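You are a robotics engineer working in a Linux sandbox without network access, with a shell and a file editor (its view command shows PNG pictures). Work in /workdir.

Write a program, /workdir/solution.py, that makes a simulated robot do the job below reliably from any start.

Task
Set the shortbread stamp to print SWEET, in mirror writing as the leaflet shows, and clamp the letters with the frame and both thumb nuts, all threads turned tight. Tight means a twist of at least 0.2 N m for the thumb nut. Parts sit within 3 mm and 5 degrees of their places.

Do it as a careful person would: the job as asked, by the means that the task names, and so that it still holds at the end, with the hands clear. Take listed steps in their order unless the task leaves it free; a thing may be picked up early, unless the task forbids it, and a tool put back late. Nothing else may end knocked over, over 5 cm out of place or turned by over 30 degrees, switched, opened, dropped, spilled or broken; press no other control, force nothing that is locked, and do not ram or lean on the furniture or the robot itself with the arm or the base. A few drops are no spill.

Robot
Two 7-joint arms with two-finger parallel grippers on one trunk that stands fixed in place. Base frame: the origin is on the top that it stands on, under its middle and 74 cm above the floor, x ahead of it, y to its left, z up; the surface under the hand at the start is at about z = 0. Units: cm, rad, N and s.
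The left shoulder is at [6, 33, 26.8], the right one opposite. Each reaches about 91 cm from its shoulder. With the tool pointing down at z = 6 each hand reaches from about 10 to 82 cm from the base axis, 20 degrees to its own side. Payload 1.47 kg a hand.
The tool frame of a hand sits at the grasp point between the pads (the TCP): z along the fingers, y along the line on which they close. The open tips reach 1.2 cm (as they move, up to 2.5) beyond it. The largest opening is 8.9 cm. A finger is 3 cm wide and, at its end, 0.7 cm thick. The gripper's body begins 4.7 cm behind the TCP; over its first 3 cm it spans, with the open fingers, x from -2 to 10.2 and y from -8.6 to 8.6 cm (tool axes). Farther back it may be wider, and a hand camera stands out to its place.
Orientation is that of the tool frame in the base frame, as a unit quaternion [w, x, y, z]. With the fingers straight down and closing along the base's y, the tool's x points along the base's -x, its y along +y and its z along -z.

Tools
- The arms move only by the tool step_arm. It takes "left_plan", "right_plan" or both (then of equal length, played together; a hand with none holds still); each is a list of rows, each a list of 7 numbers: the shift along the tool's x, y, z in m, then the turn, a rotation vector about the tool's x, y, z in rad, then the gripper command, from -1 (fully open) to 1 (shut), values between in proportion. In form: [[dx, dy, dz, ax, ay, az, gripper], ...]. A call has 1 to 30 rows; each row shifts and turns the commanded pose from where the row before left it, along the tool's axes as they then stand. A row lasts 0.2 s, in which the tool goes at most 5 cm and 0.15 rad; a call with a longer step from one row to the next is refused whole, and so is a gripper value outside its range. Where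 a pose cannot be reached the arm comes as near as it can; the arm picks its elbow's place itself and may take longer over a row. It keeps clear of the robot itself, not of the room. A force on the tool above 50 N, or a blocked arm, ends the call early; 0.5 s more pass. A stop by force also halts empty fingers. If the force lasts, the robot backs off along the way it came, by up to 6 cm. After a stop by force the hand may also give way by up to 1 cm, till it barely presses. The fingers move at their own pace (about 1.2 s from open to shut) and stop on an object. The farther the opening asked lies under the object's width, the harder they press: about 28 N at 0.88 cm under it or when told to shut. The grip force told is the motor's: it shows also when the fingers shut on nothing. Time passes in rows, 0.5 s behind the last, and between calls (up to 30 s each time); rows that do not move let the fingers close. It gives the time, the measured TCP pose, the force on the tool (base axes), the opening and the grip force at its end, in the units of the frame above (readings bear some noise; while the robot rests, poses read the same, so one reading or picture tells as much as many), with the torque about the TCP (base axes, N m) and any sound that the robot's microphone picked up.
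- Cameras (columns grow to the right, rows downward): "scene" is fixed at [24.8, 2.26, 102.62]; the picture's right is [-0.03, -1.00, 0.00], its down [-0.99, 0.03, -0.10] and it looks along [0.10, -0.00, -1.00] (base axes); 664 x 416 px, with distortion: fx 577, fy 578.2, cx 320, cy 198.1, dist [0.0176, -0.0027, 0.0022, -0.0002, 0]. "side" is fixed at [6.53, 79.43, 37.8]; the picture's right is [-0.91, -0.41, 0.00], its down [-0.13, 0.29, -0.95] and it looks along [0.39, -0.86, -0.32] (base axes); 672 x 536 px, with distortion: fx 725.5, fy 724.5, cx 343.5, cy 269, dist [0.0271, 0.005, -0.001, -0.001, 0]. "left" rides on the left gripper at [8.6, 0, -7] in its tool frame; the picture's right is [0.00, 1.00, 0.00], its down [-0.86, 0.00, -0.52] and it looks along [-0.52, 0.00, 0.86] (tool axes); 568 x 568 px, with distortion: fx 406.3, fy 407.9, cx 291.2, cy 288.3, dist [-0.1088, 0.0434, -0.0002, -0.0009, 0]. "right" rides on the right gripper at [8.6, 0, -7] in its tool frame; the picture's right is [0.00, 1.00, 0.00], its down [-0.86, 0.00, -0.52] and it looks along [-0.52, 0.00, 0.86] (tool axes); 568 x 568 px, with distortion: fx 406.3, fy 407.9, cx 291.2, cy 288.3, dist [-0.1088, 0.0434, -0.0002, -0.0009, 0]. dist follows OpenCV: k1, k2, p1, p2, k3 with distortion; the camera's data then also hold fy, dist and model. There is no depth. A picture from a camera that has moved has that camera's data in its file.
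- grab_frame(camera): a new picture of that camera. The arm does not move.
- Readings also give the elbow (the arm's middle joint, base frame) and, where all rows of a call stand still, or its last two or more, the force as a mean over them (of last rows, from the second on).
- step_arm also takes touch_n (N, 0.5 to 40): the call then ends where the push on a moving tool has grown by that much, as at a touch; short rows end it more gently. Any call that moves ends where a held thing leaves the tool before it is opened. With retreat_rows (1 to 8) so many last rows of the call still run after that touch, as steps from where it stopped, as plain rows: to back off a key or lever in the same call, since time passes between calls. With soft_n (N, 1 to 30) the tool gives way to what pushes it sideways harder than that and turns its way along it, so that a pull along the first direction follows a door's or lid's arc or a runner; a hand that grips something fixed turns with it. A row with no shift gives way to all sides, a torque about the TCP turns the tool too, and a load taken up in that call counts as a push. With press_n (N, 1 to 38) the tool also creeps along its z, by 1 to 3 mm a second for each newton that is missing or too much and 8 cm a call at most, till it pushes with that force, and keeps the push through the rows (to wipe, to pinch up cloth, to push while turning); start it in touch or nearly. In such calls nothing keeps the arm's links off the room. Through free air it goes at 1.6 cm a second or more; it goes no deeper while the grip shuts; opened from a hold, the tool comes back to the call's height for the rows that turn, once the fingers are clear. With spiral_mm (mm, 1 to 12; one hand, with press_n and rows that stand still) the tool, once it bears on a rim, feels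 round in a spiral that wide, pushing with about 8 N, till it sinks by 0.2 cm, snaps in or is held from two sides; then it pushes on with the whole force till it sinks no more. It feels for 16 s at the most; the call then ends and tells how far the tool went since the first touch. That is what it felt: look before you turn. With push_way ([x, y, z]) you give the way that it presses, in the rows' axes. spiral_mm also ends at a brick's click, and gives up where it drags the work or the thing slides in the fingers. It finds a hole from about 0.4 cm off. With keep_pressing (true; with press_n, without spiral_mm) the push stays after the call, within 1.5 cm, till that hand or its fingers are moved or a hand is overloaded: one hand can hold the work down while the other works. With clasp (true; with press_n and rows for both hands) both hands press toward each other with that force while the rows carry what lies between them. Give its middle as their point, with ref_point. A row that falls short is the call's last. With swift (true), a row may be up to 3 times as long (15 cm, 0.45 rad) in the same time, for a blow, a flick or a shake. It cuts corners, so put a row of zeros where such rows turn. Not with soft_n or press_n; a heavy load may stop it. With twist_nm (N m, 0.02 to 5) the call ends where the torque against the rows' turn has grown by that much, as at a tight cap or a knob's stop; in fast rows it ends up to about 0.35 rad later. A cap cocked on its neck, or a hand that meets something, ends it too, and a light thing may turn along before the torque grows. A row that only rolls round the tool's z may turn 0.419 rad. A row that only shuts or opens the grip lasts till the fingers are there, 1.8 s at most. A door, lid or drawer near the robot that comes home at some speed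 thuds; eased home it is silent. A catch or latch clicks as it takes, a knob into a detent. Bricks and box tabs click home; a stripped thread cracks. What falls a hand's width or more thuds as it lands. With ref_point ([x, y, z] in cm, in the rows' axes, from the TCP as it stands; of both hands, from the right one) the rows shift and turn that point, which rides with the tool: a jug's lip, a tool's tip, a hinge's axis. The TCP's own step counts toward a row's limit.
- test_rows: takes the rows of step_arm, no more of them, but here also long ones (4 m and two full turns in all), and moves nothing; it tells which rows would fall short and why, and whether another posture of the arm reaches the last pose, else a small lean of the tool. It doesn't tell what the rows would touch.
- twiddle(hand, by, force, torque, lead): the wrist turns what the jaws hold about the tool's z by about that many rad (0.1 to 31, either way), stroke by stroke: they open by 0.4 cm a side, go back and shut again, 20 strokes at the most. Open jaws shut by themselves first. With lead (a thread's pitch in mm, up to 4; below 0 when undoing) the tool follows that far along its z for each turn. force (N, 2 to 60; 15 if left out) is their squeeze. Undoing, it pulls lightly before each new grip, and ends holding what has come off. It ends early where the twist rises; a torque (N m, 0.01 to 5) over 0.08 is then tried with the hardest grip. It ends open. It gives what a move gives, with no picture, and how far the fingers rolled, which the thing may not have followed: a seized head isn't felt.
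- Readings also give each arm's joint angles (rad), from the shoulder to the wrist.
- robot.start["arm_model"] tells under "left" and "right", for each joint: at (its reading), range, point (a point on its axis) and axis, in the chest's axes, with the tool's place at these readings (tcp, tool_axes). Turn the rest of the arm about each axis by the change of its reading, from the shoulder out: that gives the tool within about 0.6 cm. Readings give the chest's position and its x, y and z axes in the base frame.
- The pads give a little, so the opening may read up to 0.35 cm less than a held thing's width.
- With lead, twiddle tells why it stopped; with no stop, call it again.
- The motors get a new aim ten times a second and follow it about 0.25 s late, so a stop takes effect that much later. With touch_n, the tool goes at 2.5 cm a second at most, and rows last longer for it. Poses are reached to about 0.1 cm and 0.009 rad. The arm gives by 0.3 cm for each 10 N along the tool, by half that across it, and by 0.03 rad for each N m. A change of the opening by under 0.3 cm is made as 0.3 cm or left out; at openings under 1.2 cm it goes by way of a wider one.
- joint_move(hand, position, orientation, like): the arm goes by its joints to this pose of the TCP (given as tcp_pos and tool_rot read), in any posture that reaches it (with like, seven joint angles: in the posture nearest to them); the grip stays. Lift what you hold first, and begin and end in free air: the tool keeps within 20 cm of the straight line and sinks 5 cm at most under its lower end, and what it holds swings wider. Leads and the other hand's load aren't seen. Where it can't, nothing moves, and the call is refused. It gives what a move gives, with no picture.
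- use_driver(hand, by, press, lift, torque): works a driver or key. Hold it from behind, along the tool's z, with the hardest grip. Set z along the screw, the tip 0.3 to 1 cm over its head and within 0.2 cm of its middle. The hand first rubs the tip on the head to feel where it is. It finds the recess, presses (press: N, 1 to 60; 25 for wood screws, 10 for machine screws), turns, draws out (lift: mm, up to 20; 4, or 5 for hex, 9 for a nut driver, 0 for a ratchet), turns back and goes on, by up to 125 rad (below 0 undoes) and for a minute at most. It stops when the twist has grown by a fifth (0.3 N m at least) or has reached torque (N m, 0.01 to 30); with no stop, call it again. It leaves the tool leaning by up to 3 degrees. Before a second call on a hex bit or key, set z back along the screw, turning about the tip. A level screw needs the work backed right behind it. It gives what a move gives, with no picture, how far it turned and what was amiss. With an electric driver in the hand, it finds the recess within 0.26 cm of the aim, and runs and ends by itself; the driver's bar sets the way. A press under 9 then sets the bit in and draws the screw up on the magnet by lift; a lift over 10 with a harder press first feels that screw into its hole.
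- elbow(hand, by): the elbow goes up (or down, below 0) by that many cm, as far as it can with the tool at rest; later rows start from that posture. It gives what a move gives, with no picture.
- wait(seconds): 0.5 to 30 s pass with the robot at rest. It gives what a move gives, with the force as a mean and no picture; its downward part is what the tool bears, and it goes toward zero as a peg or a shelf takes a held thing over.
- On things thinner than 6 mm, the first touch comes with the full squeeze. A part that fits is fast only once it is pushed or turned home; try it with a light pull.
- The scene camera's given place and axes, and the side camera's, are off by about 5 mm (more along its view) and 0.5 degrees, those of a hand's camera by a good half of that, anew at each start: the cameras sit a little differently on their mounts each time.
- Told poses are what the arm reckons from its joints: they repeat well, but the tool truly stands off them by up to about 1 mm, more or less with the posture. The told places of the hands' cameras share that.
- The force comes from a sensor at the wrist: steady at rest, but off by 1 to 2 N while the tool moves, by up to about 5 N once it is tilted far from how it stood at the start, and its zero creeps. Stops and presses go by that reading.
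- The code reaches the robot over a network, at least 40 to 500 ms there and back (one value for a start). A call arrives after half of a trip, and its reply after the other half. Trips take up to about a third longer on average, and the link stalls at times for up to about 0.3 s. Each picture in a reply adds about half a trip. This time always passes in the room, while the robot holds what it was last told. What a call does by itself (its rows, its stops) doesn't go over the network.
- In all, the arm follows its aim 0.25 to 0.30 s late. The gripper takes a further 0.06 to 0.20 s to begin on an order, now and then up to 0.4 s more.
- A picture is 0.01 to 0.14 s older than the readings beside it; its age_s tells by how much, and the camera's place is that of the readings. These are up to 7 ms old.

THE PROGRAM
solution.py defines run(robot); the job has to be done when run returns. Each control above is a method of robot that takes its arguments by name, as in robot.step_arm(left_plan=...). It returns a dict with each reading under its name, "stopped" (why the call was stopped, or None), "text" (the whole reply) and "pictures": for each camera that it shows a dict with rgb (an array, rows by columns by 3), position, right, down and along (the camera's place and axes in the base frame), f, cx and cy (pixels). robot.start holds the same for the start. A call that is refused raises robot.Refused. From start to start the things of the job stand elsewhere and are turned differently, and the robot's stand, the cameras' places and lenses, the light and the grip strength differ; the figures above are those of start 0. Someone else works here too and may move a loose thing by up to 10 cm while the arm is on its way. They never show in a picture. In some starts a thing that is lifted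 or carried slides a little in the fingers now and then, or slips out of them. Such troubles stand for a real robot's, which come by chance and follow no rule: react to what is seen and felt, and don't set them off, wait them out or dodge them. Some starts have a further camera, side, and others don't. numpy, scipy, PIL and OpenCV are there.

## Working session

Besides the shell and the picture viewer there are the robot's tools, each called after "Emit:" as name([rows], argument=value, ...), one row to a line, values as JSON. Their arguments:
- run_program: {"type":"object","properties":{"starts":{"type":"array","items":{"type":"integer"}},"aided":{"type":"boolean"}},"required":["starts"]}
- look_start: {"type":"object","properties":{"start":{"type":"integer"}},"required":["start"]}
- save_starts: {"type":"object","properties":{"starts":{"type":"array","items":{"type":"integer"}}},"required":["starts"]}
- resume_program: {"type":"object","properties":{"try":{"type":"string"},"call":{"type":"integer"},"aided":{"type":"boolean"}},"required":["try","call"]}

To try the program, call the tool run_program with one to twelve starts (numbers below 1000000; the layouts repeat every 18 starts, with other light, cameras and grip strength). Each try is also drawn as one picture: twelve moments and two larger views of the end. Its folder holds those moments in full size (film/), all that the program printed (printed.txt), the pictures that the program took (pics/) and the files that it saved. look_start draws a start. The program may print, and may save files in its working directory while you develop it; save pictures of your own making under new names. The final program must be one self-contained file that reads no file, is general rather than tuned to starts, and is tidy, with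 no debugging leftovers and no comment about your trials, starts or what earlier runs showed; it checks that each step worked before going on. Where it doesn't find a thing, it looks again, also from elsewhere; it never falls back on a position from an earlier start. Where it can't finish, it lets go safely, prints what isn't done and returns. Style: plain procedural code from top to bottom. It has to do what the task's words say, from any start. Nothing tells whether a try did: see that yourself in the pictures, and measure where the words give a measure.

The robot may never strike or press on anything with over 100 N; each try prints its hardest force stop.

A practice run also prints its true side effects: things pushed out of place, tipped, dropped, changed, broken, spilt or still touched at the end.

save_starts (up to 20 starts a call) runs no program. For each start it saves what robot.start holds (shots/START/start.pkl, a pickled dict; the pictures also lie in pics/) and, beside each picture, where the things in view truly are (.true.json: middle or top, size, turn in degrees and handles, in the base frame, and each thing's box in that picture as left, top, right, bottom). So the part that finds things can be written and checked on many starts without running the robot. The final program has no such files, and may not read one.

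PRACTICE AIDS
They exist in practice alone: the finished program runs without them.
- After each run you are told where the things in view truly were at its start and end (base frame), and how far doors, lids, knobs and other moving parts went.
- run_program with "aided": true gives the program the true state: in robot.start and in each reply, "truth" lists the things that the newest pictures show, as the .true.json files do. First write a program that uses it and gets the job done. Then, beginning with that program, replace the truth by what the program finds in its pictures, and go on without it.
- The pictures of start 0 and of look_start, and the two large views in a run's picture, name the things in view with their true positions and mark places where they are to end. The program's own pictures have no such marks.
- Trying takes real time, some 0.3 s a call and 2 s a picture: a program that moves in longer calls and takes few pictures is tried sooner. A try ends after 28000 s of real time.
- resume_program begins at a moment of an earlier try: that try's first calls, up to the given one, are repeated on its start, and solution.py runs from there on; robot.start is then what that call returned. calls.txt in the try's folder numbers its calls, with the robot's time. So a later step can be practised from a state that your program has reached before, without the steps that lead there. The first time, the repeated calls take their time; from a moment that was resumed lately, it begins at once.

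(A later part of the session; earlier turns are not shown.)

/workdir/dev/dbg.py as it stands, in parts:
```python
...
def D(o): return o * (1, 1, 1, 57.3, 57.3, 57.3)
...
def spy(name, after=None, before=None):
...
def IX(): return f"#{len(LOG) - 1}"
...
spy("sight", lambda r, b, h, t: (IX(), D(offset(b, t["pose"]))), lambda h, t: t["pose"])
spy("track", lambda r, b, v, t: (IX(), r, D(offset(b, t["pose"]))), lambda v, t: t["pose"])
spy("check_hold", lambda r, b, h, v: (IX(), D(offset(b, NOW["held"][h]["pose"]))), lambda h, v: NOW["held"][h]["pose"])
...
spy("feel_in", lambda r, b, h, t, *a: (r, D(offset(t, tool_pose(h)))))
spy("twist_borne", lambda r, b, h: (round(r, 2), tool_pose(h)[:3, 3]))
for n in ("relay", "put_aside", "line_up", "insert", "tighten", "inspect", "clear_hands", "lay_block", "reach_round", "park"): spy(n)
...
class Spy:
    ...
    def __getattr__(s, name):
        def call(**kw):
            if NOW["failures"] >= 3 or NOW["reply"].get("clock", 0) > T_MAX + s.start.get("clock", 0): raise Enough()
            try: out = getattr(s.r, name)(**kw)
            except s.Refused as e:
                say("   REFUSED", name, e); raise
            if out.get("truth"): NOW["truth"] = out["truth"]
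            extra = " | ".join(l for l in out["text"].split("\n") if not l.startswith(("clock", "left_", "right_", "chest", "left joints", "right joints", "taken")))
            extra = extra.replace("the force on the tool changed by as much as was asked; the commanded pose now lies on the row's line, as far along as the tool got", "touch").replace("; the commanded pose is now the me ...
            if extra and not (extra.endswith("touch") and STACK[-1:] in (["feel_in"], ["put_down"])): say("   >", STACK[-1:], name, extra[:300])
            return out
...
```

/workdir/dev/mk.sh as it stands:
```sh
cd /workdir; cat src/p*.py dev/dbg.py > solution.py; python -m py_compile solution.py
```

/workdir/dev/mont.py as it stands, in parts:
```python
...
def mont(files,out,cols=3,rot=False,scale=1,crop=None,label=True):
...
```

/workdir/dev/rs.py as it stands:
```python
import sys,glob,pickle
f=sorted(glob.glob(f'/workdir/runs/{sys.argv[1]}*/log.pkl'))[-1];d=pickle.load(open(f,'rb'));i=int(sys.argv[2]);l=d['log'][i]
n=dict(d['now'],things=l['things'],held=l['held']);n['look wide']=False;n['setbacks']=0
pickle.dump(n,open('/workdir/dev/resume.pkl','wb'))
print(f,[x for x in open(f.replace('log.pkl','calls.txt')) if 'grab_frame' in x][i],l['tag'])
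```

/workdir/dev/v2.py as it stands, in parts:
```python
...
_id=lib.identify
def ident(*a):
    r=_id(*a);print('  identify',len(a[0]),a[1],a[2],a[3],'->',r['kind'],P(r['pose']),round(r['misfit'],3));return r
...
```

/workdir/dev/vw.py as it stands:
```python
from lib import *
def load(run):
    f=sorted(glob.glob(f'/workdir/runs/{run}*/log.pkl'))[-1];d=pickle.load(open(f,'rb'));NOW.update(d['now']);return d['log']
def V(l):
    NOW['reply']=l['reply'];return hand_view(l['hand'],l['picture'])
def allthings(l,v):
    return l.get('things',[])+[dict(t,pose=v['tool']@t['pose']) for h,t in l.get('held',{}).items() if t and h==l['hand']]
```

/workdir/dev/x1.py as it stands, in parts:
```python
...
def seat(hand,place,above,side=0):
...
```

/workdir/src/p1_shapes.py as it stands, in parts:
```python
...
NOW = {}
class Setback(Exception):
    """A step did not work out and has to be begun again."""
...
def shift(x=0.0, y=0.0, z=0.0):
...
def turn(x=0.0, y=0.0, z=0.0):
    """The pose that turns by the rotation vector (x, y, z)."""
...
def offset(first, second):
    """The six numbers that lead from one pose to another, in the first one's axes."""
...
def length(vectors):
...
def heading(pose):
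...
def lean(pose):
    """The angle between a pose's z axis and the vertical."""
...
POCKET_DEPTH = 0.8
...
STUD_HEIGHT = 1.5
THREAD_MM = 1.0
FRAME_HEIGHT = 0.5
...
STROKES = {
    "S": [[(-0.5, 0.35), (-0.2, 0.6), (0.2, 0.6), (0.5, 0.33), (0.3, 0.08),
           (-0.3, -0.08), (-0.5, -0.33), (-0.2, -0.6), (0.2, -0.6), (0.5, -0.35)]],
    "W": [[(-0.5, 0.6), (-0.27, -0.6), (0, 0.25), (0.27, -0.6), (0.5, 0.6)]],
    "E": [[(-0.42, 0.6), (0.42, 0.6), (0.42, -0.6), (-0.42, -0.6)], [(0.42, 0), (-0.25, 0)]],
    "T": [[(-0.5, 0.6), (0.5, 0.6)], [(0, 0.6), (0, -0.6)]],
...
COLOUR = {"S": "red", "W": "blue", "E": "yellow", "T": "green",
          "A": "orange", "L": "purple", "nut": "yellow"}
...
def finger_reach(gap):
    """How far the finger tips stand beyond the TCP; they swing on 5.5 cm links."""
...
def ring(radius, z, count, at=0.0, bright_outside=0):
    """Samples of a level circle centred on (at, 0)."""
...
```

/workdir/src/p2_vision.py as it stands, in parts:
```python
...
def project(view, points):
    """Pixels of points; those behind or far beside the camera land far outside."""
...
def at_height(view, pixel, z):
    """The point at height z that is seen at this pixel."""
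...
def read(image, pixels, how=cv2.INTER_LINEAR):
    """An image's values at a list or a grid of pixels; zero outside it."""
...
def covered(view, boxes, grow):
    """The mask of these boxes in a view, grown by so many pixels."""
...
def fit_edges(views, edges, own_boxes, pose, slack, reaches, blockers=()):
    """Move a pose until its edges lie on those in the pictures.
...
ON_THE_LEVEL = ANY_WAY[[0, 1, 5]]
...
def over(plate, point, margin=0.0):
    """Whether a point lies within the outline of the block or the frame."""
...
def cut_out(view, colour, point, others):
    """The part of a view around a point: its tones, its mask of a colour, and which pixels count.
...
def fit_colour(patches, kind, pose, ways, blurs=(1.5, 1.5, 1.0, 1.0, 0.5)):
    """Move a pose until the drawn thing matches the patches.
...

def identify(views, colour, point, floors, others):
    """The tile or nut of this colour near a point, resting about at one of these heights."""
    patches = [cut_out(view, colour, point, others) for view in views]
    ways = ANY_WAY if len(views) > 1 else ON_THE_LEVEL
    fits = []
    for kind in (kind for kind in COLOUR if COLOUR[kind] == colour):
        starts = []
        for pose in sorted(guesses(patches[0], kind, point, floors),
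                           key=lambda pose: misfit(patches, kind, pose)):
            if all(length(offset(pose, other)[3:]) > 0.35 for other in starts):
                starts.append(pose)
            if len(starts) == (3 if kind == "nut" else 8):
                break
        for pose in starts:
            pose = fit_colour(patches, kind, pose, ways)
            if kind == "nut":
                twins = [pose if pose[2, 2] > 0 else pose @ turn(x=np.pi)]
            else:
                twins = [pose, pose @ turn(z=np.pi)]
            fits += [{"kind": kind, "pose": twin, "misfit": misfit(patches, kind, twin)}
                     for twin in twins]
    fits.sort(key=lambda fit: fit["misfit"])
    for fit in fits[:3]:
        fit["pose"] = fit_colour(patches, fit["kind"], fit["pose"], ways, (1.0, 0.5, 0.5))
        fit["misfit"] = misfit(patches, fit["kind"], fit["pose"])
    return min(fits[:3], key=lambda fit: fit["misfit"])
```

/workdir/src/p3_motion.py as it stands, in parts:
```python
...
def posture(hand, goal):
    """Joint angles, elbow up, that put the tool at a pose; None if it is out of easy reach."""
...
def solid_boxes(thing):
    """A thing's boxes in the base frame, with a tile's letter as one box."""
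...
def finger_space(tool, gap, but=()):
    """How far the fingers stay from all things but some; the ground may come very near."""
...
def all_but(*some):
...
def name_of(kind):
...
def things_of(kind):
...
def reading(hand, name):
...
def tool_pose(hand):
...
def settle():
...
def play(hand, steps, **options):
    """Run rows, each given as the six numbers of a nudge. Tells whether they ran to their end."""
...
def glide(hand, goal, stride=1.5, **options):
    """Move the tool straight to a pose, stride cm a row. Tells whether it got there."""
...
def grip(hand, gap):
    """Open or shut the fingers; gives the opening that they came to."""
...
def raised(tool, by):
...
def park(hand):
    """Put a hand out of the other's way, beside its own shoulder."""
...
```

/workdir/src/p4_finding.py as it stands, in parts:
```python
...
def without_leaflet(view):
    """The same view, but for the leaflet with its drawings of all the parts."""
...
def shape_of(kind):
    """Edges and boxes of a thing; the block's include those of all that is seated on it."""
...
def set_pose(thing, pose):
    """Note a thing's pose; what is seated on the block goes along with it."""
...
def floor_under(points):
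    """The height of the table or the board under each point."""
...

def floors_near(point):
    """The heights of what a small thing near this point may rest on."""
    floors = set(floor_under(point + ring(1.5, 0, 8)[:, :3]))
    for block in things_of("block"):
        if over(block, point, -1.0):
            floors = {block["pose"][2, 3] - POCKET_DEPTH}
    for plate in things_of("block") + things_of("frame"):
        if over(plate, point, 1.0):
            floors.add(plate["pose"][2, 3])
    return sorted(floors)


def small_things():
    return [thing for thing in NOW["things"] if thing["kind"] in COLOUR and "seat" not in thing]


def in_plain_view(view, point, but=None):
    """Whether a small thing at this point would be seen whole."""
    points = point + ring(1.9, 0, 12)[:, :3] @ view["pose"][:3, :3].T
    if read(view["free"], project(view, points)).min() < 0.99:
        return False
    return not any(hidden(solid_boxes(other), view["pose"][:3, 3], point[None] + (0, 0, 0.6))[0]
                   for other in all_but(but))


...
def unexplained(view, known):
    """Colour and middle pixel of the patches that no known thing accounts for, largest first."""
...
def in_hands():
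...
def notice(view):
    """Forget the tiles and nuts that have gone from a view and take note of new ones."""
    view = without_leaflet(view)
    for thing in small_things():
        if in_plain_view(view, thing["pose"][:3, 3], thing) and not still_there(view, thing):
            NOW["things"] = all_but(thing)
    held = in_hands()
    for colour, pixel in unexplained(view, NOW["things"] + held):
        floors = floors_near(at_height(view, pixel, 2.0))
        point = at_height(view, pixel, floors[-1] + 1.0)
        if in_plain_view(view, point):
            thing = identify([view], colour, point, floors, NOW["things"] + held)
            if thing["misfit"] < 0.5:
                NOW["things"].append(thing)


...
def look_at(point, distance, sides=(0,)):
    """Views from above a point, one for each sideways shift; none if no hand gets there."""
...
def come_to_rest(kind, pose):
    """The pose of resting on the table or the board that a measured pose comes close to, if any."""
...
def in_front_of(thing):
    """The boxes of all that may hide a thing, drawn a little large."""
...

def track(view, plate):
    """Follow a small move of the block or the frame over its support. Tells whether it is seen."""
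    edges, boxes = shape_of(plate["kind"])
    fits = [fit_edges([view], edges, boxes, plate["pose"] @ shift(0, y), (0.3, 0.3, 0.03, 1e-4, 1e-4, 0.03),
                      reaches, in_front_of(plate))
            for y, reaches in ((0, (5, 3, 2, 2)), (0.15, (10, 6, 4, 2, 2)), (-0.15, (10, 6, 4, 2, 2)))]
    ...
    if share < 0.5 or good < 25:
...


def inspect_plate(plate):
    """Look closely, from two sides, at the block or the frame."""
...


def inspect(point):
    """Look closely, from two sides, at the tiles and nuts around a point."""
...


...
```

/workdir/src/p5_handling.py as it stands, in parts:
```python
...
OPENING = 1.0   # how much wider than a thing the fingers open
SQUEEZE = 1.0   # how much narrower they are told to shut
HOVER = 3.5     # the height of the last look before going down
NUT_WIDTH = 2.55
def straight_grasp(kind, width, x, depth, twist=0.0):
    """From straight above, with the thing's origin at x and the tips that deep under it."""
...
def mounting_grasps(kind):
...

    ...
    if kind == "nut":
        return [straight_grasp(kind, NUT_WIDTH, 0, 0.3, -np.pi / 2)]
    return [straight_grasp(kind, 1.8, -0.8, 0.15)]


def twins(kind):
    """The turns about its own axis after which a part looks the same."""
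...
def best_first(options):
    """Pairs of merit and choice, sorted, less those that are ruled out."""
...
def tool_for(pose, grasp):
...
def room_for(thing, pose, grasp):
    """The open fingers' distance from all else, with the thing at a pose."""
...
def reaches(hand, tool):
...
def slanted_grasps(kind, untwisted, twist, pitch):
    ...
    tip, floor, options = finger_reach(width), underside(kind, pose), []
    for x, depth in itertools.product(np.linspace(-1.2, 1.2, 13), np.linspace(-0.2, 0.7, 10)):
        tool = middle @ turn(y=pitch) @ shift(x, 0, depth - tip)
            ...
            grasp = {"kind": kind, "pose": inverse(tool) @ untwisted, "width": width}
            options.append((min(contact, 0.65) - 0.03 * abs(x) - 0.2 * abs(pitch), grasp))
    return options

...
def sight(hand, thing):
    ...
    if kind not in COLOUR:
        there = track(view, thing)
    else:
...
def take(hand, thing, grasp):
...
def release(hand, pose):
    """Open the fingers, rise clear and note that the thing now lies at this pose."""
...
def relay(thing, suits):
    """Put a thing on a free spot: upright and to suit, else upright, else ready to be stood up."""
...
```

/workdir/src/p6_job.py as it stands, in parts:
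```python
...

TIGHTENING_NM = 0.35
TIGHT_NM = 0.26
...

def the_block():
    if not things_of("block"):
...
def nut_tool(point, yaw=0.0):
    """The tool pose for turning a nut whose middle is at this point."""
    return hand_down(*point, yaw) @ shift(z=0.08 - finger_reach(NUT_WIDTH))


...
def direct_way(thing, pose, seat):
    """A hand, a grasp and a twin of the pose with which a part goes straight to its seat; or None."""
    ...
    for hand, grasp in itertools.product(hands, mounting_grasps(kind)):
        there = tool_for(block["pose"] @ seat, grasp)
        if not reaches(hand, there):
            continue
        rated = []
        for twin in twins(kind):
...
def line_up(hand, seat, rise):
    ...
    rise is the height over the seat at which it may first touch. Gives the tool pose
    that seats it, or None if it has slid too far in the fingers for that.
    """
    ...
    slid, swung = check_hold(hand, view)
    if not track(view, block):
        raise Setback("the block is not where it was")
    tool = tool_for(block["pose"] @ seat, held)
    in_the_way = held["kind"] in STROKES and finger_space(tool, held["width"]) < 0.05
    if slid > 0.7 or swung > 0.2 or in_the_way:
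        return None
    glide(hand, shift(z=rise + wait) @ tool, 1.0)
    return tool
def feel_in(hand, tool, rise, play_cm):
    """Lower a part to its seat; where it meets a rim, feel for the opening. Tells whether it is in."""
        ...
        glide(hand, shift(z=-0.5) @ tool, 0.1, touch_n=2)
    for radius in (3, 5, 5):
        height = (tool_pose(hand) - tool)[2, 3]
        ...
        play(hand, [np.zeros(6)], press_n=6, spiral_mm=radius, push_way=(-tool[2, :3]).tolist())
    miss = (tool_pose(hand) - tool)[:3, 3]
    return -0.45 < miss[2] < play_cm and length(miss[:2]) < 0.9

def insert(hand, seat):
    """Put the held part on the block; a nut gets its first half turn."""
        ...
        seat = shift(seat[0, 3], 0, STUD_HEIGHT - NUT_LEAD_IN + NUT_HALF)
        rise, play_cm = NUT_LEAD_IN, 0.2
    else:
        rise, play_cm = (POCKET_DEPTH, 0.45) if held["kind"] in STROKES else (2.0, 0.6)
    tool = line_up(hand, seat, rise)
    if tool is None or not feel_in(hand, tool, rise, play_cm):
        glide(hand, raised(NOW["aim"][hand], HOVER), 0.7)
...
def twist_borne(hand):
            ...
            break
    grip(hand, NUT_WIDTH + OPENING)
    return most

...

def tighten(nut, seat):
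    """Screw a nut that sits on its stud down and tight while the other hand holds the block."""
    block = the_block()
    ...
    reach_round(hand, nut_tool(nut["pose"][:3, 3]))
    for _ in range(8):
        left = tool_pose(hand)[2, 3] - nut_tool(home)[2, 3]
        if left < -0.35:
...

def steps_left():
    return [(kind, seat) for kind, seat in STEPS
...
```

View /workdir/dev/m1.png

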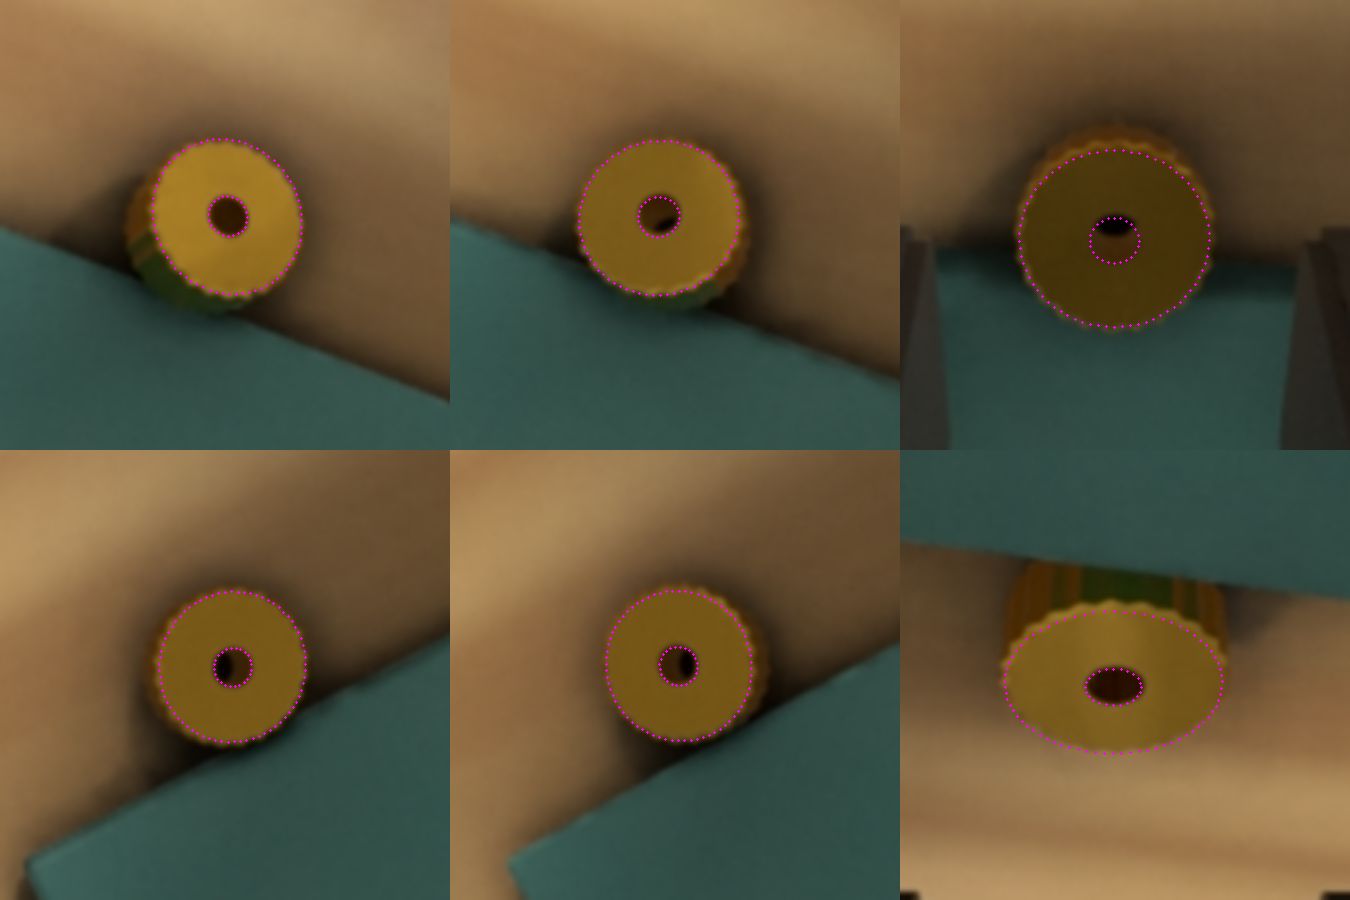

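```bash
cd /workdir && python - <<'E'
def edit(p,*pairs):
    s=open(p).read()
    for pr in pairs:
        if len(pr)==2:
            assert s.count(pr[0])==1,(p,pr[0],s.count(pr[0])); s=s.replace(*pr)
        else:
            a=s.index(pr[0]);b=s.index(pr[1],a); s=s[:a]+pr[2]+s[b:]
    open(p,'w').write(s)
import inspect
open('dev/ed.py','w').write('''def edit(p,*pairs):
    p='/workdir/'+p;s=open(p).read()
    for pr in pairs:
        if len(pr)==2:
            assert s.count(pr[0])==1,(p,pr[0],s.count(pr[0])); s=s.replace(*pr)
        else:
            a=s.index(pr[0]);b=s.index(pr[1],a) if pr[1] else len(s); s=s[:a]+pr[2]+s[b:]
    open(p,'w').write(s)
''')
edit('src/p2_vision.py',
('''def identify(views, colour, point, floors, others):
    """The tile or nut of this colour near a point, resting about at one of these heights."""''',
'''def doubt(fit):
    """A fit's misfit, and more for a nut on its rim, whose shiny side fits nearly anything."""
    return fit["misfit"] + 0.12 * (fit["kind"] == "nut" and lean(fit["pose"]) > 0.9)


def identify(views, colour, point, floors, others, hints=()):
    """The tile or nut of this colour near a point, resting about at one of these heights.

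    hints are things that it may well be.
    """'''),
('''        for pose in starts:
''','''        for pose in starts + [hint["pose"] for hint in hints if hint["kind"] == kind]:
'''),
('fits.sort(key=lambda fit: fit["misfit"])','fits.sort(key=doubt)'),
('min(fits[:3], key=lambda fit: fit["misfit"])','min(fits[:3], key=doubt)'))
edit('src/p4_finding.py',
('for other in all_but(but))','for other in all_but(but) + in_hands())'),
('def track(','def inspect_plate','''def track(views, plate):
    """Follow a small move of the block or the frame over its support. Tells whether it is seen."""
    edges, boxes = shape_of(plate["kind"])
    starts = [(0, 0)] + list(itertools.product((-0.8, -0.4, 0, 0.4, 0.8), repeat=2))
    fits = [fit_edges(views, edges, boxes, plate["pose"] @ shift(*start), (0.3, 0.3, 0.02, 1e-4, 1e-4, 0.04),
                      (10, 6, 4, 2, 2) if index else (5, 3, 2, 2), in_front_of(plate))
            for index, start in enumerate(starts)]
    pose, share, good = max(fits, key=lambda fit: fit[1] * fit[2] * (1.1 if fit is fits[0] else 1))
    if share < 0.5 or good < 25:
        return False
    set_pose(plate, pose)
    return share


'''),
('def inspect(point)',None,'''def make_out(views, colour, pixel, earlier):
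    """The tile or nut that the first of some close views shows at a pixel."""
    floors = floors_near(at_height(views[0], pixel, 1.5), at_height(views[0], pixel, 4.5))
    points = [at_height(views[0], pixel, floor + 1.0) for floor in floors]
    point = max(points, key=lambda point: sum(
        read(view["masks"][colour], project(view, point + ring(0.9, 0, 12)[:, :3])).sum() for view in views))
    hints = [thing for thing in earlier if length((thing["pose"][:3, 3] - point)[:2]) < 1.3]
    thing = identify(views, colour, point, floors, NOW["things"], hints)
    level = come_to_rest(thing["kind"], thing["pose"])
    thing["level"] = level is not None
    if thing["level"]:
        patches = [cut_out(view, colour, level[:3, 3], NOW["things"]) for view in views]
        thing["pose"] = fit_colour(patches, thing["kind"], level, ON_THE_LEVEL)
    if thing["kind"] == "nut":
        thing["pose"] = thing["pose"] @ turn(z=heading(NOW["board"]) - heading(thing["pose"]))
    return thing


def inspect(point):
    """Look closely, from two sides, around a point. Notes the tiles and nuts there afresh and gives them."""
    views = [without_leaflet(view) for view in look_at(point, 19, (-6, 6))]
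    for block in things_of("block"):
        if views and over(block, point, 1.0) and not track(views, block):
            raise Setback("the block is not where it was")
    earlier = [thing for thing in small_things() if length((thing["pose"][:3, 3] - point)[:2]) < 5.5]
    NOW["things"] = all_but(*earlier)
    found = []
    for order in (views, views[::-1]) if views else ():
        for colour, pixel in unexplained(order[0], NOW["things"]):
            near = length((at_height(order[0], pixel, point[2]) - point)[:2]) < 7
            if near and not any(covered(order[0], solid_boxes(thing), 0)[int(pixel[1]), int(pixel[0])]
                                for thing in found if COLOUR[thing["kind"]] == colour):
                thing = make_out(order, colour, pixel, earlier)
                if doubt(thing) < 0.5 and not clashes(thing):
                    found.append(thing)
                    NOW["things"].append(thing)
    for view in views:
        notice(view)
    return found


def find(kind, near):
    """The loose part of a kind that lies nearest to a point, after a close look at it."""
    for _ in range(5):
        loose = [thing for thing in things_of(kind) if "seat" not in thing]
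        alike = [thing for thing in small_things()
                 if COLOUR[thing["kind"]] == COLOUR.get(kind) and "level" not in thing]
        if not loose + alike:
            break
        thing = nearest(loose or alike, near)
        if kind not in COLOUR:
            inspect_plate(thing)
            return thing
        found = [one for one in inspect(thing["pose"][:3, 3]) if one["kind"] == kind]
        if found:
            return nearest(found, near)
    NOW["look wide"] = True
    raise Setback(f"no {name_of(kind)} is to be seen")
'''),
('def floors_near(','def small_things','''def floors_near(*points):
    """The heights of what a small thing near one of these points may rest on."""
    floors = set()
    for point in points:
        sunken = [block["pose"][2, 3] - POCKET_DEPTH for block in things_of("block")
                  if over(block, point, -1.0)]
        floors.update(sunken or floor_under(point + ring(1.5, 0, 8)[:, :3]))
        floors.update(plate["pose"][2, 3] for plate in things_of("block") + things_of("frame")
                      if over(plate, point, 1.0))
    return sorted(floors)


def nearest(things, point):
    return min(things, key=lambda thing: length(thing["pose"][:3, 3] - point))


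def clashes(thing):
    """Whether a tile or nut would be where another one is known to be."""
    return any(length((other["pose"] - thing["pose"])[:3, 3]) < 1.2
               for other in NOW["things"] if other["kind"] in COLOUR)


'''),
('''            if thing["misfit"] < 0.5:
''','''            if doubt(thing) < 0.5 and not clashes(thing):
'''))
edit('src/p5_handling.py',
('there = track(view, thing)','there = track([view], thing)'),
('''    for x, depth in itertools.product(np.linspace(-1.2, 1.2, 13), np.linspace(-0.2, 0.7, 10)):''',
'''    aside = 0.8 if kind == "nut" else 1.2
    for x, depth in itertools.product(np.linspace(-aside, aside, 13), np.linspace(-0.2, 0.7, 10)):'''),
('0.03 * abs(x) - 0.2','0.06 * abs(x) - 0.2'),
('''        return [straight_grasp(kind, NUT_WIDTH, 0, 0.3, -np.pi / 2)]
    return [straight_grasp(kind, 1.8, -0.8, 0.15)]''','''        return [straight_grasp(kind, NUT_WIDTH, 0, 0.3)]
    return [straight_grasp(kind, 1.8, x, 0.15) for x in (-0.8, 0.8)]'''))
edit('src/p6_job.py',
('TIGHTENING_NM = 0.35','def the_block','''TIGHTENING_NM = 0.3   # the twist that a nut is turned with
TIGHT_NM = 0.22       # the least twist that it has to bear
NUT_LEAD_IN = 0.38    # how far a nut slips over its stud before the thread takes
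NUT_OPENING = NUT_WIDTH + 0.55
WRIST_END = 2.85      # the wrist rolls this far either way


'''),
('''shift(z=0.08 - finger_reach(NUT_WIDTH))
''','''shift(z=0.25 - finger_reach(NUT_WIDTH))


def wound_back(hand, pose, grasp):
    """The turn of a nut's pose at which the wrist has the longest way to go."""
    postures = [(posture(hand, tool_for(pose @ twin, grasp)), twin) for twin in twins("nut")]
    return best_first((-np.pi if joints is None or joints[6] < -WRIST_END else -joints[6], twin)
                      for joints, twin in postures)[0][1]
'''),
('''        there = tool_for(block["pose"] @ seat, grasp)
        if not reaches(hand, there):
            continue
''','''        place = block["pose"] @ seat
        there = tool_for(place @ wound_back(hand, place, grasp) if kind == "nut" else place, grasp)
        if not reaches(hand, there) or (kind in STROKES and room_for(thing, place, grasp) < 0.1):
            continue
'''),
('''    that seats it, or None if it has slid too far in the fingers for that.''','''    that seats it.'''),
('''    if not track(view, block):''','''    if not track([view], block):'''),
('''    in_the_way = held''','''    glide(hand, shift(z=rise + wait) @ tool''','''    if slid > 0.7 or swung > 0.2:
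        raise Setback(f"the {name_of(held['kind'])} has slid in the fingers")
    if held["kind"] in STROKES and finger_space(tool, held["width"]) < 0.05:
        raise Setback("something is in the way on the block")
'''),
('''    for radius in (3, 5, 5):''','''    miss = (tool_pose(hand) - tool)[:3, 3]''','''    for search in ({}, {"spiral_mm": 3}, {"spiral_mm": 5}, {"spiral_mm": 5}):
        height = (tool_pose(hand) - tool)[2, 3]
        if height < play_cm or height > rise + 0.8:
            break
        play(hand, [np.zeros(6)] * (1 if search else 14), press_n=7, push_way=(-tool[2, :3]).tolist(),
             **search)
'''),
('''    return -0.45 < miss[2] < play_cm and length(miss[:2]) < 0.9''','''    return -0.45 < miss[2] < play_cm and length(miss[:2]) < 1.2'''),
('''        rise, play_cm = NUT_LEAD_IN, 0.2
''','''        seat = seat @ wound_back(hand, block["pose"] @ seat, held)
        rise, play_cm = NUT_LEAD_IN, 0.2
'''),
('''    if tool is None or not feel_in''','''def tighten(''','''    if not feel_in(hand, tool, rise, play_cm):
        raise Setback(f"the {name_of(held['kind'])} did not find its seat")
    if held["kind"] == "nut":
        down = -held["pose"][:3, 2]
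        play(hand, [np.r_[0, 0, 0, 0.14 * down]] * 26, press_n=4, push_way=down.tolist(),
             ref_point=held["pose"][:3, 3].tolist())
    # Feeling for the seat may have drawn the block along.
    drawn = (tool_pose(hand) @ held["pose"] - block["pose"] @ seat)[:2, 3]
    if length(drawn) > 0.15:
        set_pose(block, shift(*drawn) @ block["pose"])
    release(hand, block["pose"] @ seat)


def roll(hand, by, stride, lead=0.0, **options):
    """Roll the tool about its axis, going lead cm along it for each turn."""
    count = int(np.ceil(abs(by) / stride + 1e-6))
    return play(hand, [np.array([0, 0, lead / (2 * np.pi), 0, 0, 1]) * by / count] * count, **options)


def screw_down(hand, lowest):
    """Turn the nut between the fingers, stroke by stroke. Tells whether it has come tight.

    The tool follows it down, but not below the given height.
    """
    for _ in range(14):
        roll(hand, -WRIST_END - reading(hand, "joint angles")[6], 0.4)
        settle()
        free = reading(hand, "ft_torque")[2]
        if abs(grip(hand, NUT_WIDTH - SQUEEZE) - NUT_WIDTH) > 0.3:
            raise Setback("the fingers did not shut on the nut as they should")
        lead = THREAD_PITCH * (tool_pose(hand)[2, 3] > lowest)
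        if not roll(hand, 2 * WRIST_END - 0.8, 0.25, lead, twist_nm=0.1):
            way = np.clip(WRIST_END - reading(hand, "joint angles")[6], 0.1, 1.7)
            held_up = not roll(hand, way, 0.06, twist_nm=max(
                0.03, TIGHTENING_NM - (reading(hand, "ft_torque")[2] - free)))
            twist = reading(hand, "ft_torque")[2] - free
            if twist > TIGHT_NM:
                return True
        grip(hand, NUT_OPENING)
    return False


'''),
('''    """Screw a nut that sits on its stud down and tight while the other hand holds the block."""''',
 '''    """Screw a nut on its stud down while the other hand holds the block. Tells whether it is tight."""'''),
('''    grip(hand, NUT_WIDTH + OPENING)
    travel''','''    grip(hand, NUT_OPENING)
    travel'''),
('''    for _ in range(8):
        left =''','''def steps_left''','''    tight = screw_down(hand, nut_tool(home)[2, 3] + 0.05)
    nut["pose"] = shift(*home)
    for each, gap in ((hand, NUT_OPENING), (helper, 5.0 + OPENING)):
        grip(each, gap)
        glide(each, raised(NOW["aim"][each], HOVER), 0.7)
    park(helper)
    return tight


def mount(kind, seat):
    """Do one step of the leaflet, until a close look shows the part in its seat."""
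    tight = False
    for _ in range(7):
        thing = find(kind, (the_block()["pose"] @ seat)[:3, 3])
        place = the_block()["pose"] @ seat
        miss = min((offset(place, thing["pose"] @ twin) for twin in twins(kind)),
                   key=lambda miss: abs(miss[5]))
        if kind == "nut" and length(miss[:2]) < 0.6 and length(miss[3:5]) < 0.4:
            if not tight or miss[2] > 0.25:
                tight = tighten(thing, seat)
                continue
        elif length(miss[:2]) > 0.3 or abs(miss[2]) > 0.3 or length(miss[3:]) > (0.03 if kind == "frame" else 0.15):
            upright = lean(thing["pose"]) < 0.03 and thing.get("level", True)
            way = direct_way(thing, thing["pose"], seat) if upright else None
            if way is None:
                relay(thing, lambda pose: direct_way(thing, pose, seat) is not None)
            else:
                hand, grasp, thing["pose"] = way
                take(hand, thing, grasp)
                insert(hand, seat)
            continue
        thing.update(pose=place, seat=seat)
        return
    raise Setback(f"the {name_of(kind)} does not go into its seat")


'''))
edit('src/p1_shapes.py',('THREAD_MM = 1.0','THREAD_PITCH = 0.1'))
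edit('dev/dbg.py',('''spy("twist_borne", lambda r, b, h: (round(r, 2), tool_pose(h)[:3, 3]))''',
'''spy("roll", lambda r, b, h, by, *a, **k: (r, round(by, 2), tool_pose(h)[:3, 3], reading(h, "wrist_force"), reading(h, "ft_torque")[2], reading(h, "joint angles")[6], reading(h, "finger_gap"), reading(h, "grasp_force")))'''),
('(IX(), r, D(offset(b, t["pose"]))), lambda v','(IX(), bool(r), round(r, 2), D(offset(b, t["pose"]))), lambda v'),
('''            if extra and not''','''            if kw.get("press_n") and not kw.get("spiral_mm"): extra += " pressed"
            if extra and not'''))
E
cd dev; sed -i 's/^def ident(\*a):/def ident(*a,**k):/' v2.py; time python v2.py 014_start0 76 35.9 -30.9 0.6; time python v2.py 014_start0 94 47.8 6.4 4.8;  python v2.py 014_start16 23 42.3 10 3.8; python v2.py 014_start1 73 40.2 24.6 4.3; python v2.py 014_start2 17 42.3 8 3.8
```

```text
before [('nut', array([ 36.  , -30.26,   1.35, -10.57,   0.  ]), np.float64(0.03)), ('nut', array([ 35.83, -30.92,   0.55,   2.99,   0.  ]), np.float64(0.03))]
truth [('thumb nut', [35.9, -30.9, 0.6], -123.0, 0)]
  identify 2 yellow [ 35.999 -30.263   1.35 ] [np.float64(0.0)] -> nut [ 35.43 -30.58   1.07  50.56  85.38] 0.023
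  identify 2 yellow [ 35.826 -30.918   0.55 ] [np.float64(0.0)] -> nut [ 35.98 -30.95   0.54  -2.13   7.72] 0.024
after [('nut', array([ 35.43, -30.58,   1.07,  50.56,  85.38]), np.float64(0.02)), ('nut', array([ 35.96, -30.93,   0.55,   6.95,   0.  ]), np.float64(0.02))]
before [('nut', array([  47.8 ,    6.4 ,    4.81, -164.47,    0.17]), 0)]
truth [('green letter tile', [47.3, 3.3, 3.8], -102.0, 0), ('thumb nut', [48.1, 7.2, 4.8], 0.0, 0)]
  identify 1 yellow [48.312  8.091  4.734] [np.float64(0.8), np.float64(3.2338402294275124), np.float64(3.7338402294270256)] -> nut [47.92  7.73  1.75 23.03 22.92] 0.017
  identify 2 yellow [47.802  6.399  4.812] [np.float64(2.4338402294275125), np.float64(3.2338402294275124), np.float64(3.7338402294270256)] -> nut [  48.12    7.06    4.95 -136.24   20.11] 0.023
  identify 2 yellow [47.923  7.73   1.751] [np.float64(0.8), np.float64(3.2338402294275124), np.float64(3.7338402294270256)] -> nut [  48.17    6.85    4.28 -177.47    5.75] 0.027
after [('nut', array([  48.12,    7.06,    4.95, -136.24,   20.11]), np.float64(0.02)), ('nut', array([  48.17,    6.85,    4.28, -177.47,    5.75]), np.float64(0.03))]
before [('block', array([ 42.27,  10.06,   3.14, -89.92,   0.  ]), 0), ('E', array([ 42.31,  10.05,   3.8 , -89.93,   0.14]), 0)]
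truth [('stamp block', [42.3, 10.0, 2.8], -90.0, 0), ('red letter tile', [42.3, 6.2, 3.8], 90.0, 0), ('blue letter tile', [42.3, 8.1, 3.8], -90.0, 0), ('yellow letter tile', [42.3, 10.0, 3.8], -90.0, 0), ('teal work board', [45.3, 10.0, 1.0], -90.0, 0)]
  identify 2 yellow [42.307 10.048  3.804] [np.float64(2.3300135211257276), np.float64(3.130013521125728)] -> E [ 42.29  10.1    3.67 -89.     1.71] 0.148
after [('block', array([ 42.29,  10.08,   3.13, -90.01,   0.  ]), 0), ('E', array([ 42.29,  10.1 ,   3.67, -89.  ,   1.71]), np.float64(0.15))]
before []
truth []
  identify 1 yellow [33.34   2.552  1.   ] [np.float64(0.0)] -> E [33.28  2.56  1.36 -0.46  0.  ] 0.053
after []
before [('block', array([ 42.28,   9.92,   3.14, -90.24,   0.  ]), 0), ('W', array([ 42.75,   8.65,   3.76, -90.33,   0.1 ]), 0)]
truth [('stamp block', [42.7, 10.6, 2.8], -90.0, 0), ('red letter tile', [42.7, 6.7, 3.8], 90.0, 0), ('blue letter tile', [42.8, 8.7, 3.8], -90.0, 0), ('teal work board', [45.3, 10.0, 1.0], -90.0, 0)]
  identify 2 blue [42.752  8.655  3.762] [np.float64(2.345311375601578), np.float64(3.145311375601578)] -> W [ 42.75   8.68   3.81 -90.4    0.98] 0.168
after [('block', array([ 42.72,  10.09,   3.15, -90.43,   0.  ]), 0), ('W', array([ 42.75,   8.68,   3.81, -90.4 ,   0.98]), np.float64(0.17))]Traceback (most recent call last):
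  File "<stdin>", line 37, in <module>
  File "<stdin>", line 7, in edit
TypeError: index() argument 1 must be str, not None

real	0m4.831s
user	0m4.846s
sys	0m0.168s

real	0m6.648s
user	0m6.704s
sys	0m0.144s
```

```bash
ls -t /tmp/bash_jobs.1000/ | head -3; ls /tmp/bash_jobs.1000/$(ls -t /tmp/bash_jobs.1000/ | sed -n 2p); grep -l "def wound_back" -r /tmp 2>/dev/null | head
```

```text
acd018c48954
ab3de2806d6a
pid
rc
stderr
stdout
waiter
```

```bash
cd /workdir/dev && cat > e1.py <<'E'
from ed import edit
edit('src/p4_finding.py',
('for other in all_but(but))','for other in all_but(but) + in_hands())'),
('def track(','def inspect_plate','''def track(views, plate):
    """Follow a small move of the block or the frame over its support. Tells whether it is seen."""
    edges, boxes = shape_of(plate["kind"])
    starts = [(0, 0)] + list(itertools.product((-0.8, -0.4, 0, 0.4, 0.8), repeat=2))
    fits = [fit_edges(views, edges, boxes, plate["pose"] @ shift(*start), (0.3, 0.3, 0.02, 1e-4, 1e-4, 0.04),
                      (10, 6, 4, 2, 2) if index else (5, 3, 2, 2), in_front_of(plate))
            for index, start in enumerate(starts)]
    pose, share, good = max(fits, key=lambda fit: fit[1] * fit[2] * (1.1 if fit is fits[0] else 1))
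    if share < 0.5 or good < 25:
        return False
    set_pose(plate, pose)
    return share


'''),
('def inspect(point)',None,'''def make_out(views, colour, pixel, earlier):
    """The tile or nut that the first of some close views shows at a pixel."""
    floors = floors_near(at_height(views[0], pixel, 1.5), at_height(views[0], pixel, 4.5))
    points = [at_height(views[0], pixel, floor + 1.0) for floor in floors]
    point = max(points, key=lambda point: sum(
        read(view["masks"][colour], project(view, point + ring(0.9, 0, 12)[:, :3])).sum() for view in views))
    hints = [thing for thing in earlier if length((thing["pose"][:3, 3] - point)[:2]) < 1.3]
    thing = identify(views, colour, point, floors, NOW["things"], hints)
    level = come_to_rest(thing["kind"], thing["pose"])
    thing["level"] = level is not None
    if thing["level"]:
        patches = [cut_out(view, colour, level[:3, 3], NOW["things"]) for view in views]
        thing["pose"] = fit_colour(patches, thing["kind"], level, ON_THE_LEVEL)
    if thing["kind"] == "nut":
        thing["pose"] = thing["pose"] @ turn(z=heading(NOW["board"]) - heading(thing["pose"]))
    return thing


def inspect(point):
    """Look closely, from two sides, around a point. Notes the tiles and nuts there afresh and gives them."""
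    views = [without_leaflet(view) for view in look_at(point, 19, (-6, 6))]
    for block in things_of("block"):
        if views and over(block, point, 1.0) and not track(views, block):
            raise Setback("the block is not where it was")
    earlier = [thing for thing in small_things() if length((thing["pose"][:3, 3] - point)[:2]) < 5.5]
    NOW["things"] = all_but(*earlier)
    found = []
    for order in (views, views[::-1]) if views else ():
        for colour, pixel in unexplained(order[0], NOW["things"]):
            near = length((at_height(order[0], pixel, point[2]) - point)[:2]) < 7
            if near and not any(covered(order[0], solid_boxes(thing), 0)[int(pixel[1]), int(pixel[0])]
                                for thing in found if COLOUR[thing["kind"]] == colour):
                thing = make_out(order, colour, pixel, earlier)
                if doubt(thing) < 0.5 and not clashes(thing):
                    found.append(thing)
                    NOW["things"].append(thing)
    for view in views:
        notice(view)
    return found


def find(kind, near):
    """The loose part of a kind that lies nearest to a point, after a close look at it."""
    for _ in range(5):
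        loose = [thing for thing in things_of(kind) if "seat" not in thing]
        alike = [thing for thing in small_things()
                 if COLOUR[thing["kind"]] == COLOUR.get(kind) and "level" not in thing]
        if not loose + alike:
            break
        thing = nearest(loose or alike, near)
        if kind not in COLOUR:
            inspect_plate(thing)
            return thing
        found = [one for one in inspect(thing["pose"][:3, 3]) if one["kind"] == kind]
        if found:
            return nearest(found, near)
    NOW["look wide"] = True
    raise Setback(f"no {name_of(kind)} is to be seen")
'''),
('def floors_near(','def small_things','''def floors_near(*points):
    """The heights of what a small thing near one of these points may rest on."""
    floors = set()
    for point in points:
        sunken = [block["pose"][2, 3] - POCKET_DEPTH for block in things_of("block")
                  if over(block, point, -1.0)]
        floors.update(sunken or floor_under(point + ring(1.5, 0, 8)[:, :3]))
        floors.update(plate["pose"][2, 3] for plate in things_of("block") + things_of("frame")
                      if over(plate, point, 1.0))
    return sorted(floors)


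def nearest(things, point):
    return min(things, key=lambda thing: length(thing["pose"][:3, 3] - point))


def clashes(thing):
    """Whether a tile or nut would be where another one is known to be."""
    return any(length((other["pose"] - thing["pose"])[:3, 3]) < 1.2
               for other in NOW["things"] if other["kind"] in COLOUR)


'''),
('''            if thing["misfit"] < 0.5:
''','''            if doubt(thing) < 0.5 and not clashes(thing):
'''))
edit('src/p5_handling.py',
('there = track(view, thing)','there = track([view], thing)'),
('''    for x, depth in itertools.product(np.linspace(-1.2, 1.2, 13), np.linspace(-0.2, 0.7, 10)):''',
'''    aside = 0.8 if kind == "nut" else 1.2
    for x, depth in itertools.product(np.linspace(-aside, aside, 13), np.linspace(-0.2, 0.7, 10)):'''),
('0.03 * abs(x) - 0.2','0.06 * abs(x) - 0.2'),
('''        return [straight_grasp(kind, NUT_WIDTH, 0, 0.3, -np.pi / 2)]
    return [straight_grasp(kind, 1.8, -0.8, 0.15)]''','''        return [straight_grasp(kind, NUT_WIDTH, 0, 0.3)]
    return [straight_grasp(kind, 1.8, x, 0.15) for x in (-0.8, 0.8)]'''))
edit('src/p6_job.py',
('TIGHTENING_NM = 0.35','def the_block','''TIGHTENING_NM = 0.3   # the twist that a nut is turned with
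TIGHT_NM = 0.22       # the least twist that it has to bear
NUT_LEAD_IN = 0.38    # how far a nut slips over its stud before the thread takes
NUT_OPENING = NUT_WIDTH + 0.55
WRIST_END = 2.85      # the wrist rolls this far either way


'''),
('''shift(z=0.08 - finger_reach(NUT_WIDTH))
''','''shift(z=0.25 - finger_reach(NUT_WIDTH))


def wound_back(hand, pose, grasp):
    """The turn of a nut's pose at which the wrist has the longest way to go."""
    postures = [(posture(hand, tool_for(pose @ twin, grasp)), twin) for twin in twins("nut")]
    return best_first((-np.pi if joints is None or joints[6] < -WRIST_END else -joints[6], twin)
                      for joints, twin in postures)[0][1]
'''),
('''        there = tool_for(block["pose"] @ seat, grasp)
        if not reaches(hand, there):
            continue
''','''        place = block["pose"] @ seat
        there = tool_for(place @ wound_back(hand, place, grasp) if kind == "nut" else place, grasp)
        if not reaches(hand, there) or (kind in STROKES and room_for(thing, place, grasp) < 0.1):
            continue
'''),
('''    that seats it, or None if it has slid too far in the fingers for that.''','''    that seats it.'''),
('''    if not track(view, block):''','''    if not track([view], block):'''),
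('''    in_the_way = held''','''    glide(hand, shift(z=rise + wait) @ tool''','''    if slid > 0.7 or swung > 0.2:
        raise Setback(f"the {name_of(held['kind'])} has slid in the fingers")
    if held["kind"] in STROKES and finger_space(tool, held["width"]) < 0.05:
        raise Setback("something is in the way on the block")
'''),
('''    for radius in (3, 5, 5):''','''    miss = (tool_pose(hand) - tool)[:3, 3]''','''    for search in ({}, {"spiral_mm": 3}, {"spiral_mm": 5}, {"spiral_mm": 5}):
        height = (tool_pose(hand) - tool)[2, 3]
        if height < play_cm or height > rise + 0.8:
            break
        play(hand, [np.zeros(6)] * (1 if search else 14), press_n=7, push_way=(-tool[2, :3]).tolist(),
             **search)
'''),
('''    return -0.45 < miss[2] < play_cm and length(miss[:2]) < 0.9''','''    return -0.45 < miss[2] < play_cm and length(miss[:2]) < 1.2'''),
('''        rise, play_cm = NUT_LEAD_IN, 0.2
''','''        seat = seat @ wound_back(hand, block["pose"] @ seat, held)
        rise, play_cm = NUT_LEAD_IN, 0.2
'''),
('''    if tool is None or not feel_in''','''def tighten(''','''    if not feel_in(hand, tool, rise, play_cm):
        raise Setback(f"the {name_of(held['kind'])} did not find its seat")
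    if held["kind"] == "nut":
        down = -held["pose"][:3, 2]
        play(hand, [np.r_[0, 0, 0, 0.14 * down]] * 26, press_n=4, push_way=down.tolist(),
             ref_point=held["pose"][:3, 3].tolist())
    # Feeling for the seat may have drawn the block along.
    drawn = (tool_pose(hand) @ held["pose"] - block["pose"] @ seat)[:2, 3]
    if length(drawn) > 0.15:
        set_pose(block, shift(*drawn) @ block["pose"])
    release(hand, block["pose"] @ seat)


def roll(hand, by, stride, lead=0.0, **options):
    """Roll the tool about its axis, going lead cm along it for each turn."""
    count = int(np.ceil(abs(by) / stride + 1e-6))
    return play(hand, [np.array([0, 0, lead / (2 * np.pi), 0, 0, 1]) * by / count] * count, **options)


def screw_down(hand, lowest):
    """Turn the nut between the fingers, stroke by stroke. Tells whether it has come tight.

    The tool follows it down, but not below the given height.
    """
    for _ in range(14):
        roll(hand, -WRIST_END - reading(hand, "joint angles")[6], 0.4)
        settle()
        free = reading(hand, "ft_torque")[2]
        if abs(grip(hand, NUT_WIDTH - SQUEEZE) - NUT_WIDTH) > 0.3:
            raise Setback("the fingers did not shut on the nut as they should")
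        lead = THREAD_PITCH * (tool_pose(hand)[2, 3] > lowest)
        if not roll(hand, 2 * WRIST_END - 0.8, 0.25, lead, twist_nm=0.1):
            way = np.clip(WRIST_END - reading(hand, "joint angles")[6], 0.1, 1.7)
            held_up = not roll(hand, way, 0.06, twist_nm=max(
                0.03, TIGHTENING_NM - (reading(hand, "ft_torque")[2] - free)))
            twist = reading(hand, "ft_torque")[2] - free
            if twist > TIGHT_NM:
                return True
        grip(hand, NUT_OPENING)
    return False


'''),
('''    """Screw a nut that sits on its stud down and tight while the other hand holds the block."""''',
 '''    """Screw a nut on its stud down while the other hand holds the block. Tells whether it is tight."""'''),
('''    grip(hand, NUT_WIDTH + OPENING)
    travel''','''    grip(hand, NUT_OPENING)
    travel'''),
('''    for _ in range(8):
        left =''','''def steps_left''','''    tight = screw_down(hand, nut_tool(home)[2, 3] + 0.05)
    nut["pose"] = shift(*home)
    for each, gap in ((hand, NUT_OPENING), (helper, 5.0 + OPENING)):
        grip(each, gap)
        glide(each, raised(NOW["aim"][each], HOVER), 0.7)
    park(helper)
    return tight


def mount(kind, seat):
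    """Do one step of the leaflet, until a close look shows the part in its seat."""
    tight = False
    for _ in range(7):
        thing = find(kind, (the_block()["pose"] @ seat)[:3, 3])
        place = the_block()["pose"] @ seat
        miss = min((offset(place, thing["pose"] @ twin) for twin in twins(kind)),
                   key=lambda miss: abs(miss[5]))
        if kind == "nut" and length(miss[:2]) < 0.6 and length(miss[3:5]) < 0.4:
            if not tight or miss[2] > 0.25:
                tight = tighten(thing, seat)
                continue
        elif length(miss[:2]) > 0.3 or abs(miss[2]) > 0.3 or length(miss[3:]) > (0.03 if kind == "frame" else 0.15):
            upright = lean(thing["pose"]) < 0.03 and thing.get("level", True)
            way = direct_way(thing, thing["pose"], seat) if upright else None
            if way is None:
                relay(thing, lambda pose: direct_way(thing, pose, seat) is not None)
            else:
                hand, grasp, thing["pose"] = way
                take(hand, thing, grasp)
                insert(hand, seat)
            continue
        thing.update(pose=place, seat=seat)
        return
    raise Setback(f"the {name_of(kind)} does not go into its seat")


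'''))
edit('src/p1_shapes.py',('THREAD_MM = 1.0','THREAD_PITCH = 0.1'))
edit('dev/dbg.py',('''spy("twist_borne", lambda r, b, h: (round(r, 2), tool_pose(h)[:3, 3]))''',
'''spy("roll", lambda r, b, h, by, *a, **k: (r, round(by, 2), tool_pose(h)[:3, 3], reading(h, "wrist_force"), reading(h, "ft_torque")[2], reading(h, "joint angles")[6], reading(h, "finger_gap"), reading(h, "grasp_force")))'''),
('(IX(), r, D(offset(b, t["pose"]))), lambda v','(IX(), bool(r), round(r, 2), D(offset(b, t["pose"]))), lambda v'),
('''            if extra and not''','''            if kw.get("press_n") and not kw.get("spiral_mm"): extra += " pressed"
            if extra and not'''))
E
python e1.py && (time python v2.py 014_start0 76 35.9 -30.9 0.6; python v2.py 014_start0 94 47.8 6.4 4.8;  python v2.py 014_start16 23 42.3 10 3.8; python v2.py 014_start1/ 73 40.2 24.6 4.3; python v2.py 014_start2 17 42.3 8 3.8) 2>&1 | grep -v "before\|truth" | sed 's/np.float64//g'
```

```text
  identify 2 yellow [ 35.947 -30.941   1.   ] [(0.0)] -> nut [ 35.92 -30.92   0.51  -4.1    4.9 ] 0.052
after [('nut', array([ 35.9 , -30.9 ,   0.55, -89.79,   0.  ]), (0.05))]

real	0m5.578s
user	0m5.381s
sys	0m0.221s
  identify 2 yellow [48.028  7.353  4.701] [(0.8), (2.401040505758375), (3.2010405057583746), (3.701040505756946)] -> nut [  48.35    6.57    4.11 -151.43   43.26] 0.155
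  identify 1 yellow [47.763  7.961  4.701] [(0.8), (3.2010405057583746), (3.701040505756946)] -> nut [47.84  7.9   1.75 -3.6  22.92] 0.049
after [('nut', array([ 48.35,   6.57,   4.11, -96.87,  43.26]), (0.15)), ('nut', array([47.84,  7.9 ,  1.75, -3.6 , 22.92]), (0.05))]
  identify 2 yellow [42.241 10.256  4.142] [(2.342175626408592), (3.1421756264085916)] -> E [ 42.29  10.09   3.75 -88.95   2.02] 0.139
after [('block', array([ 42.27,  10.09,   3.14, -90.07,   0.  ]), 0), ('E', array([ 42.29,  10.09,   3.75, -88.95,   2.02]), (0.14))]
Traceback (most recent call last):
  File "/workdir/dev/v2.py", line 4, in <module>
    L=load(sys.argv[1]);i=int(sys.argv[2]);pt=np.array(list(map(float,sys.argv[3:6])))
  File "/workdir/dev/vw.py", line 3, in load
    f=sorted(glob.glob(f'/workdir/runs/{run}*/log.pkl'))[-1];d=pickle.load(open(f,'rb'));NOW.update(d['now']);return d['log']
      ~~~~~~~~~~~~~~~~~~~~~~~~~~~~~~~~~~~~~~~~~~~~~~~~~~^^^^
IndexError: list index out of range
  identify 2 blue [42.869  8.786  4.105] [(2.304734110164599), (3.1047341101645993)] -> W [ 42.76   8.64   3.79 -90.35   0.92] 0.162
after [('block', array([ 42.76,  10.62,   3.1 , -90.17,   0.  ]), 0), ('W', array([ 42.76,   8.64,   3.79, -90.35,   0.92]), (0.16))]
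```

```bash
cd /workdir/dev && sed -i "s#f'/workdir/runs/{run}\*/log.pkl'))\[-1\]#f'/workdir/runs/{run}*/log.pkl'))[0]#" vw.py && sed -i "s#log.pkl'))\[-1\]#log.pkl'))[0]#" rs.py; python v2.py 014_start0 94 47.8 6.4 4.8 >/dev/null; cp m1.png m2.png;  python v2.py 014_start1 73 40.2 24.6 4.3 | sed 's/np.float64//g'; python -c "
from mont import mont;import cv2
mont([cv2.imread('m2.png'),cv2.imread('m1.png')],'m1.png',cols=1)"
```

```text
before [('nut', array([40.13, 24.63,  4.21, -0.  ,  0.  ]), (0.05))]
truth [('green letter tile', [40.3, 20.7, 3.8], -89.0, 0), ('thumb nut', [40.2, 24.6, 4.2], 22.0, 0)]
  identify 2 yellow [40.177 24.729  4.22 ] [(0.8), (2.419824427463058), (3.219824427463058), (3.7198244273418357)] -> nut [40.22 24.57  4.25  1.51  1.07] 0.094
after [('nut', array([ 40.22,  24.57,   4.25, -89.98,   1.07]), (0.09))]
```

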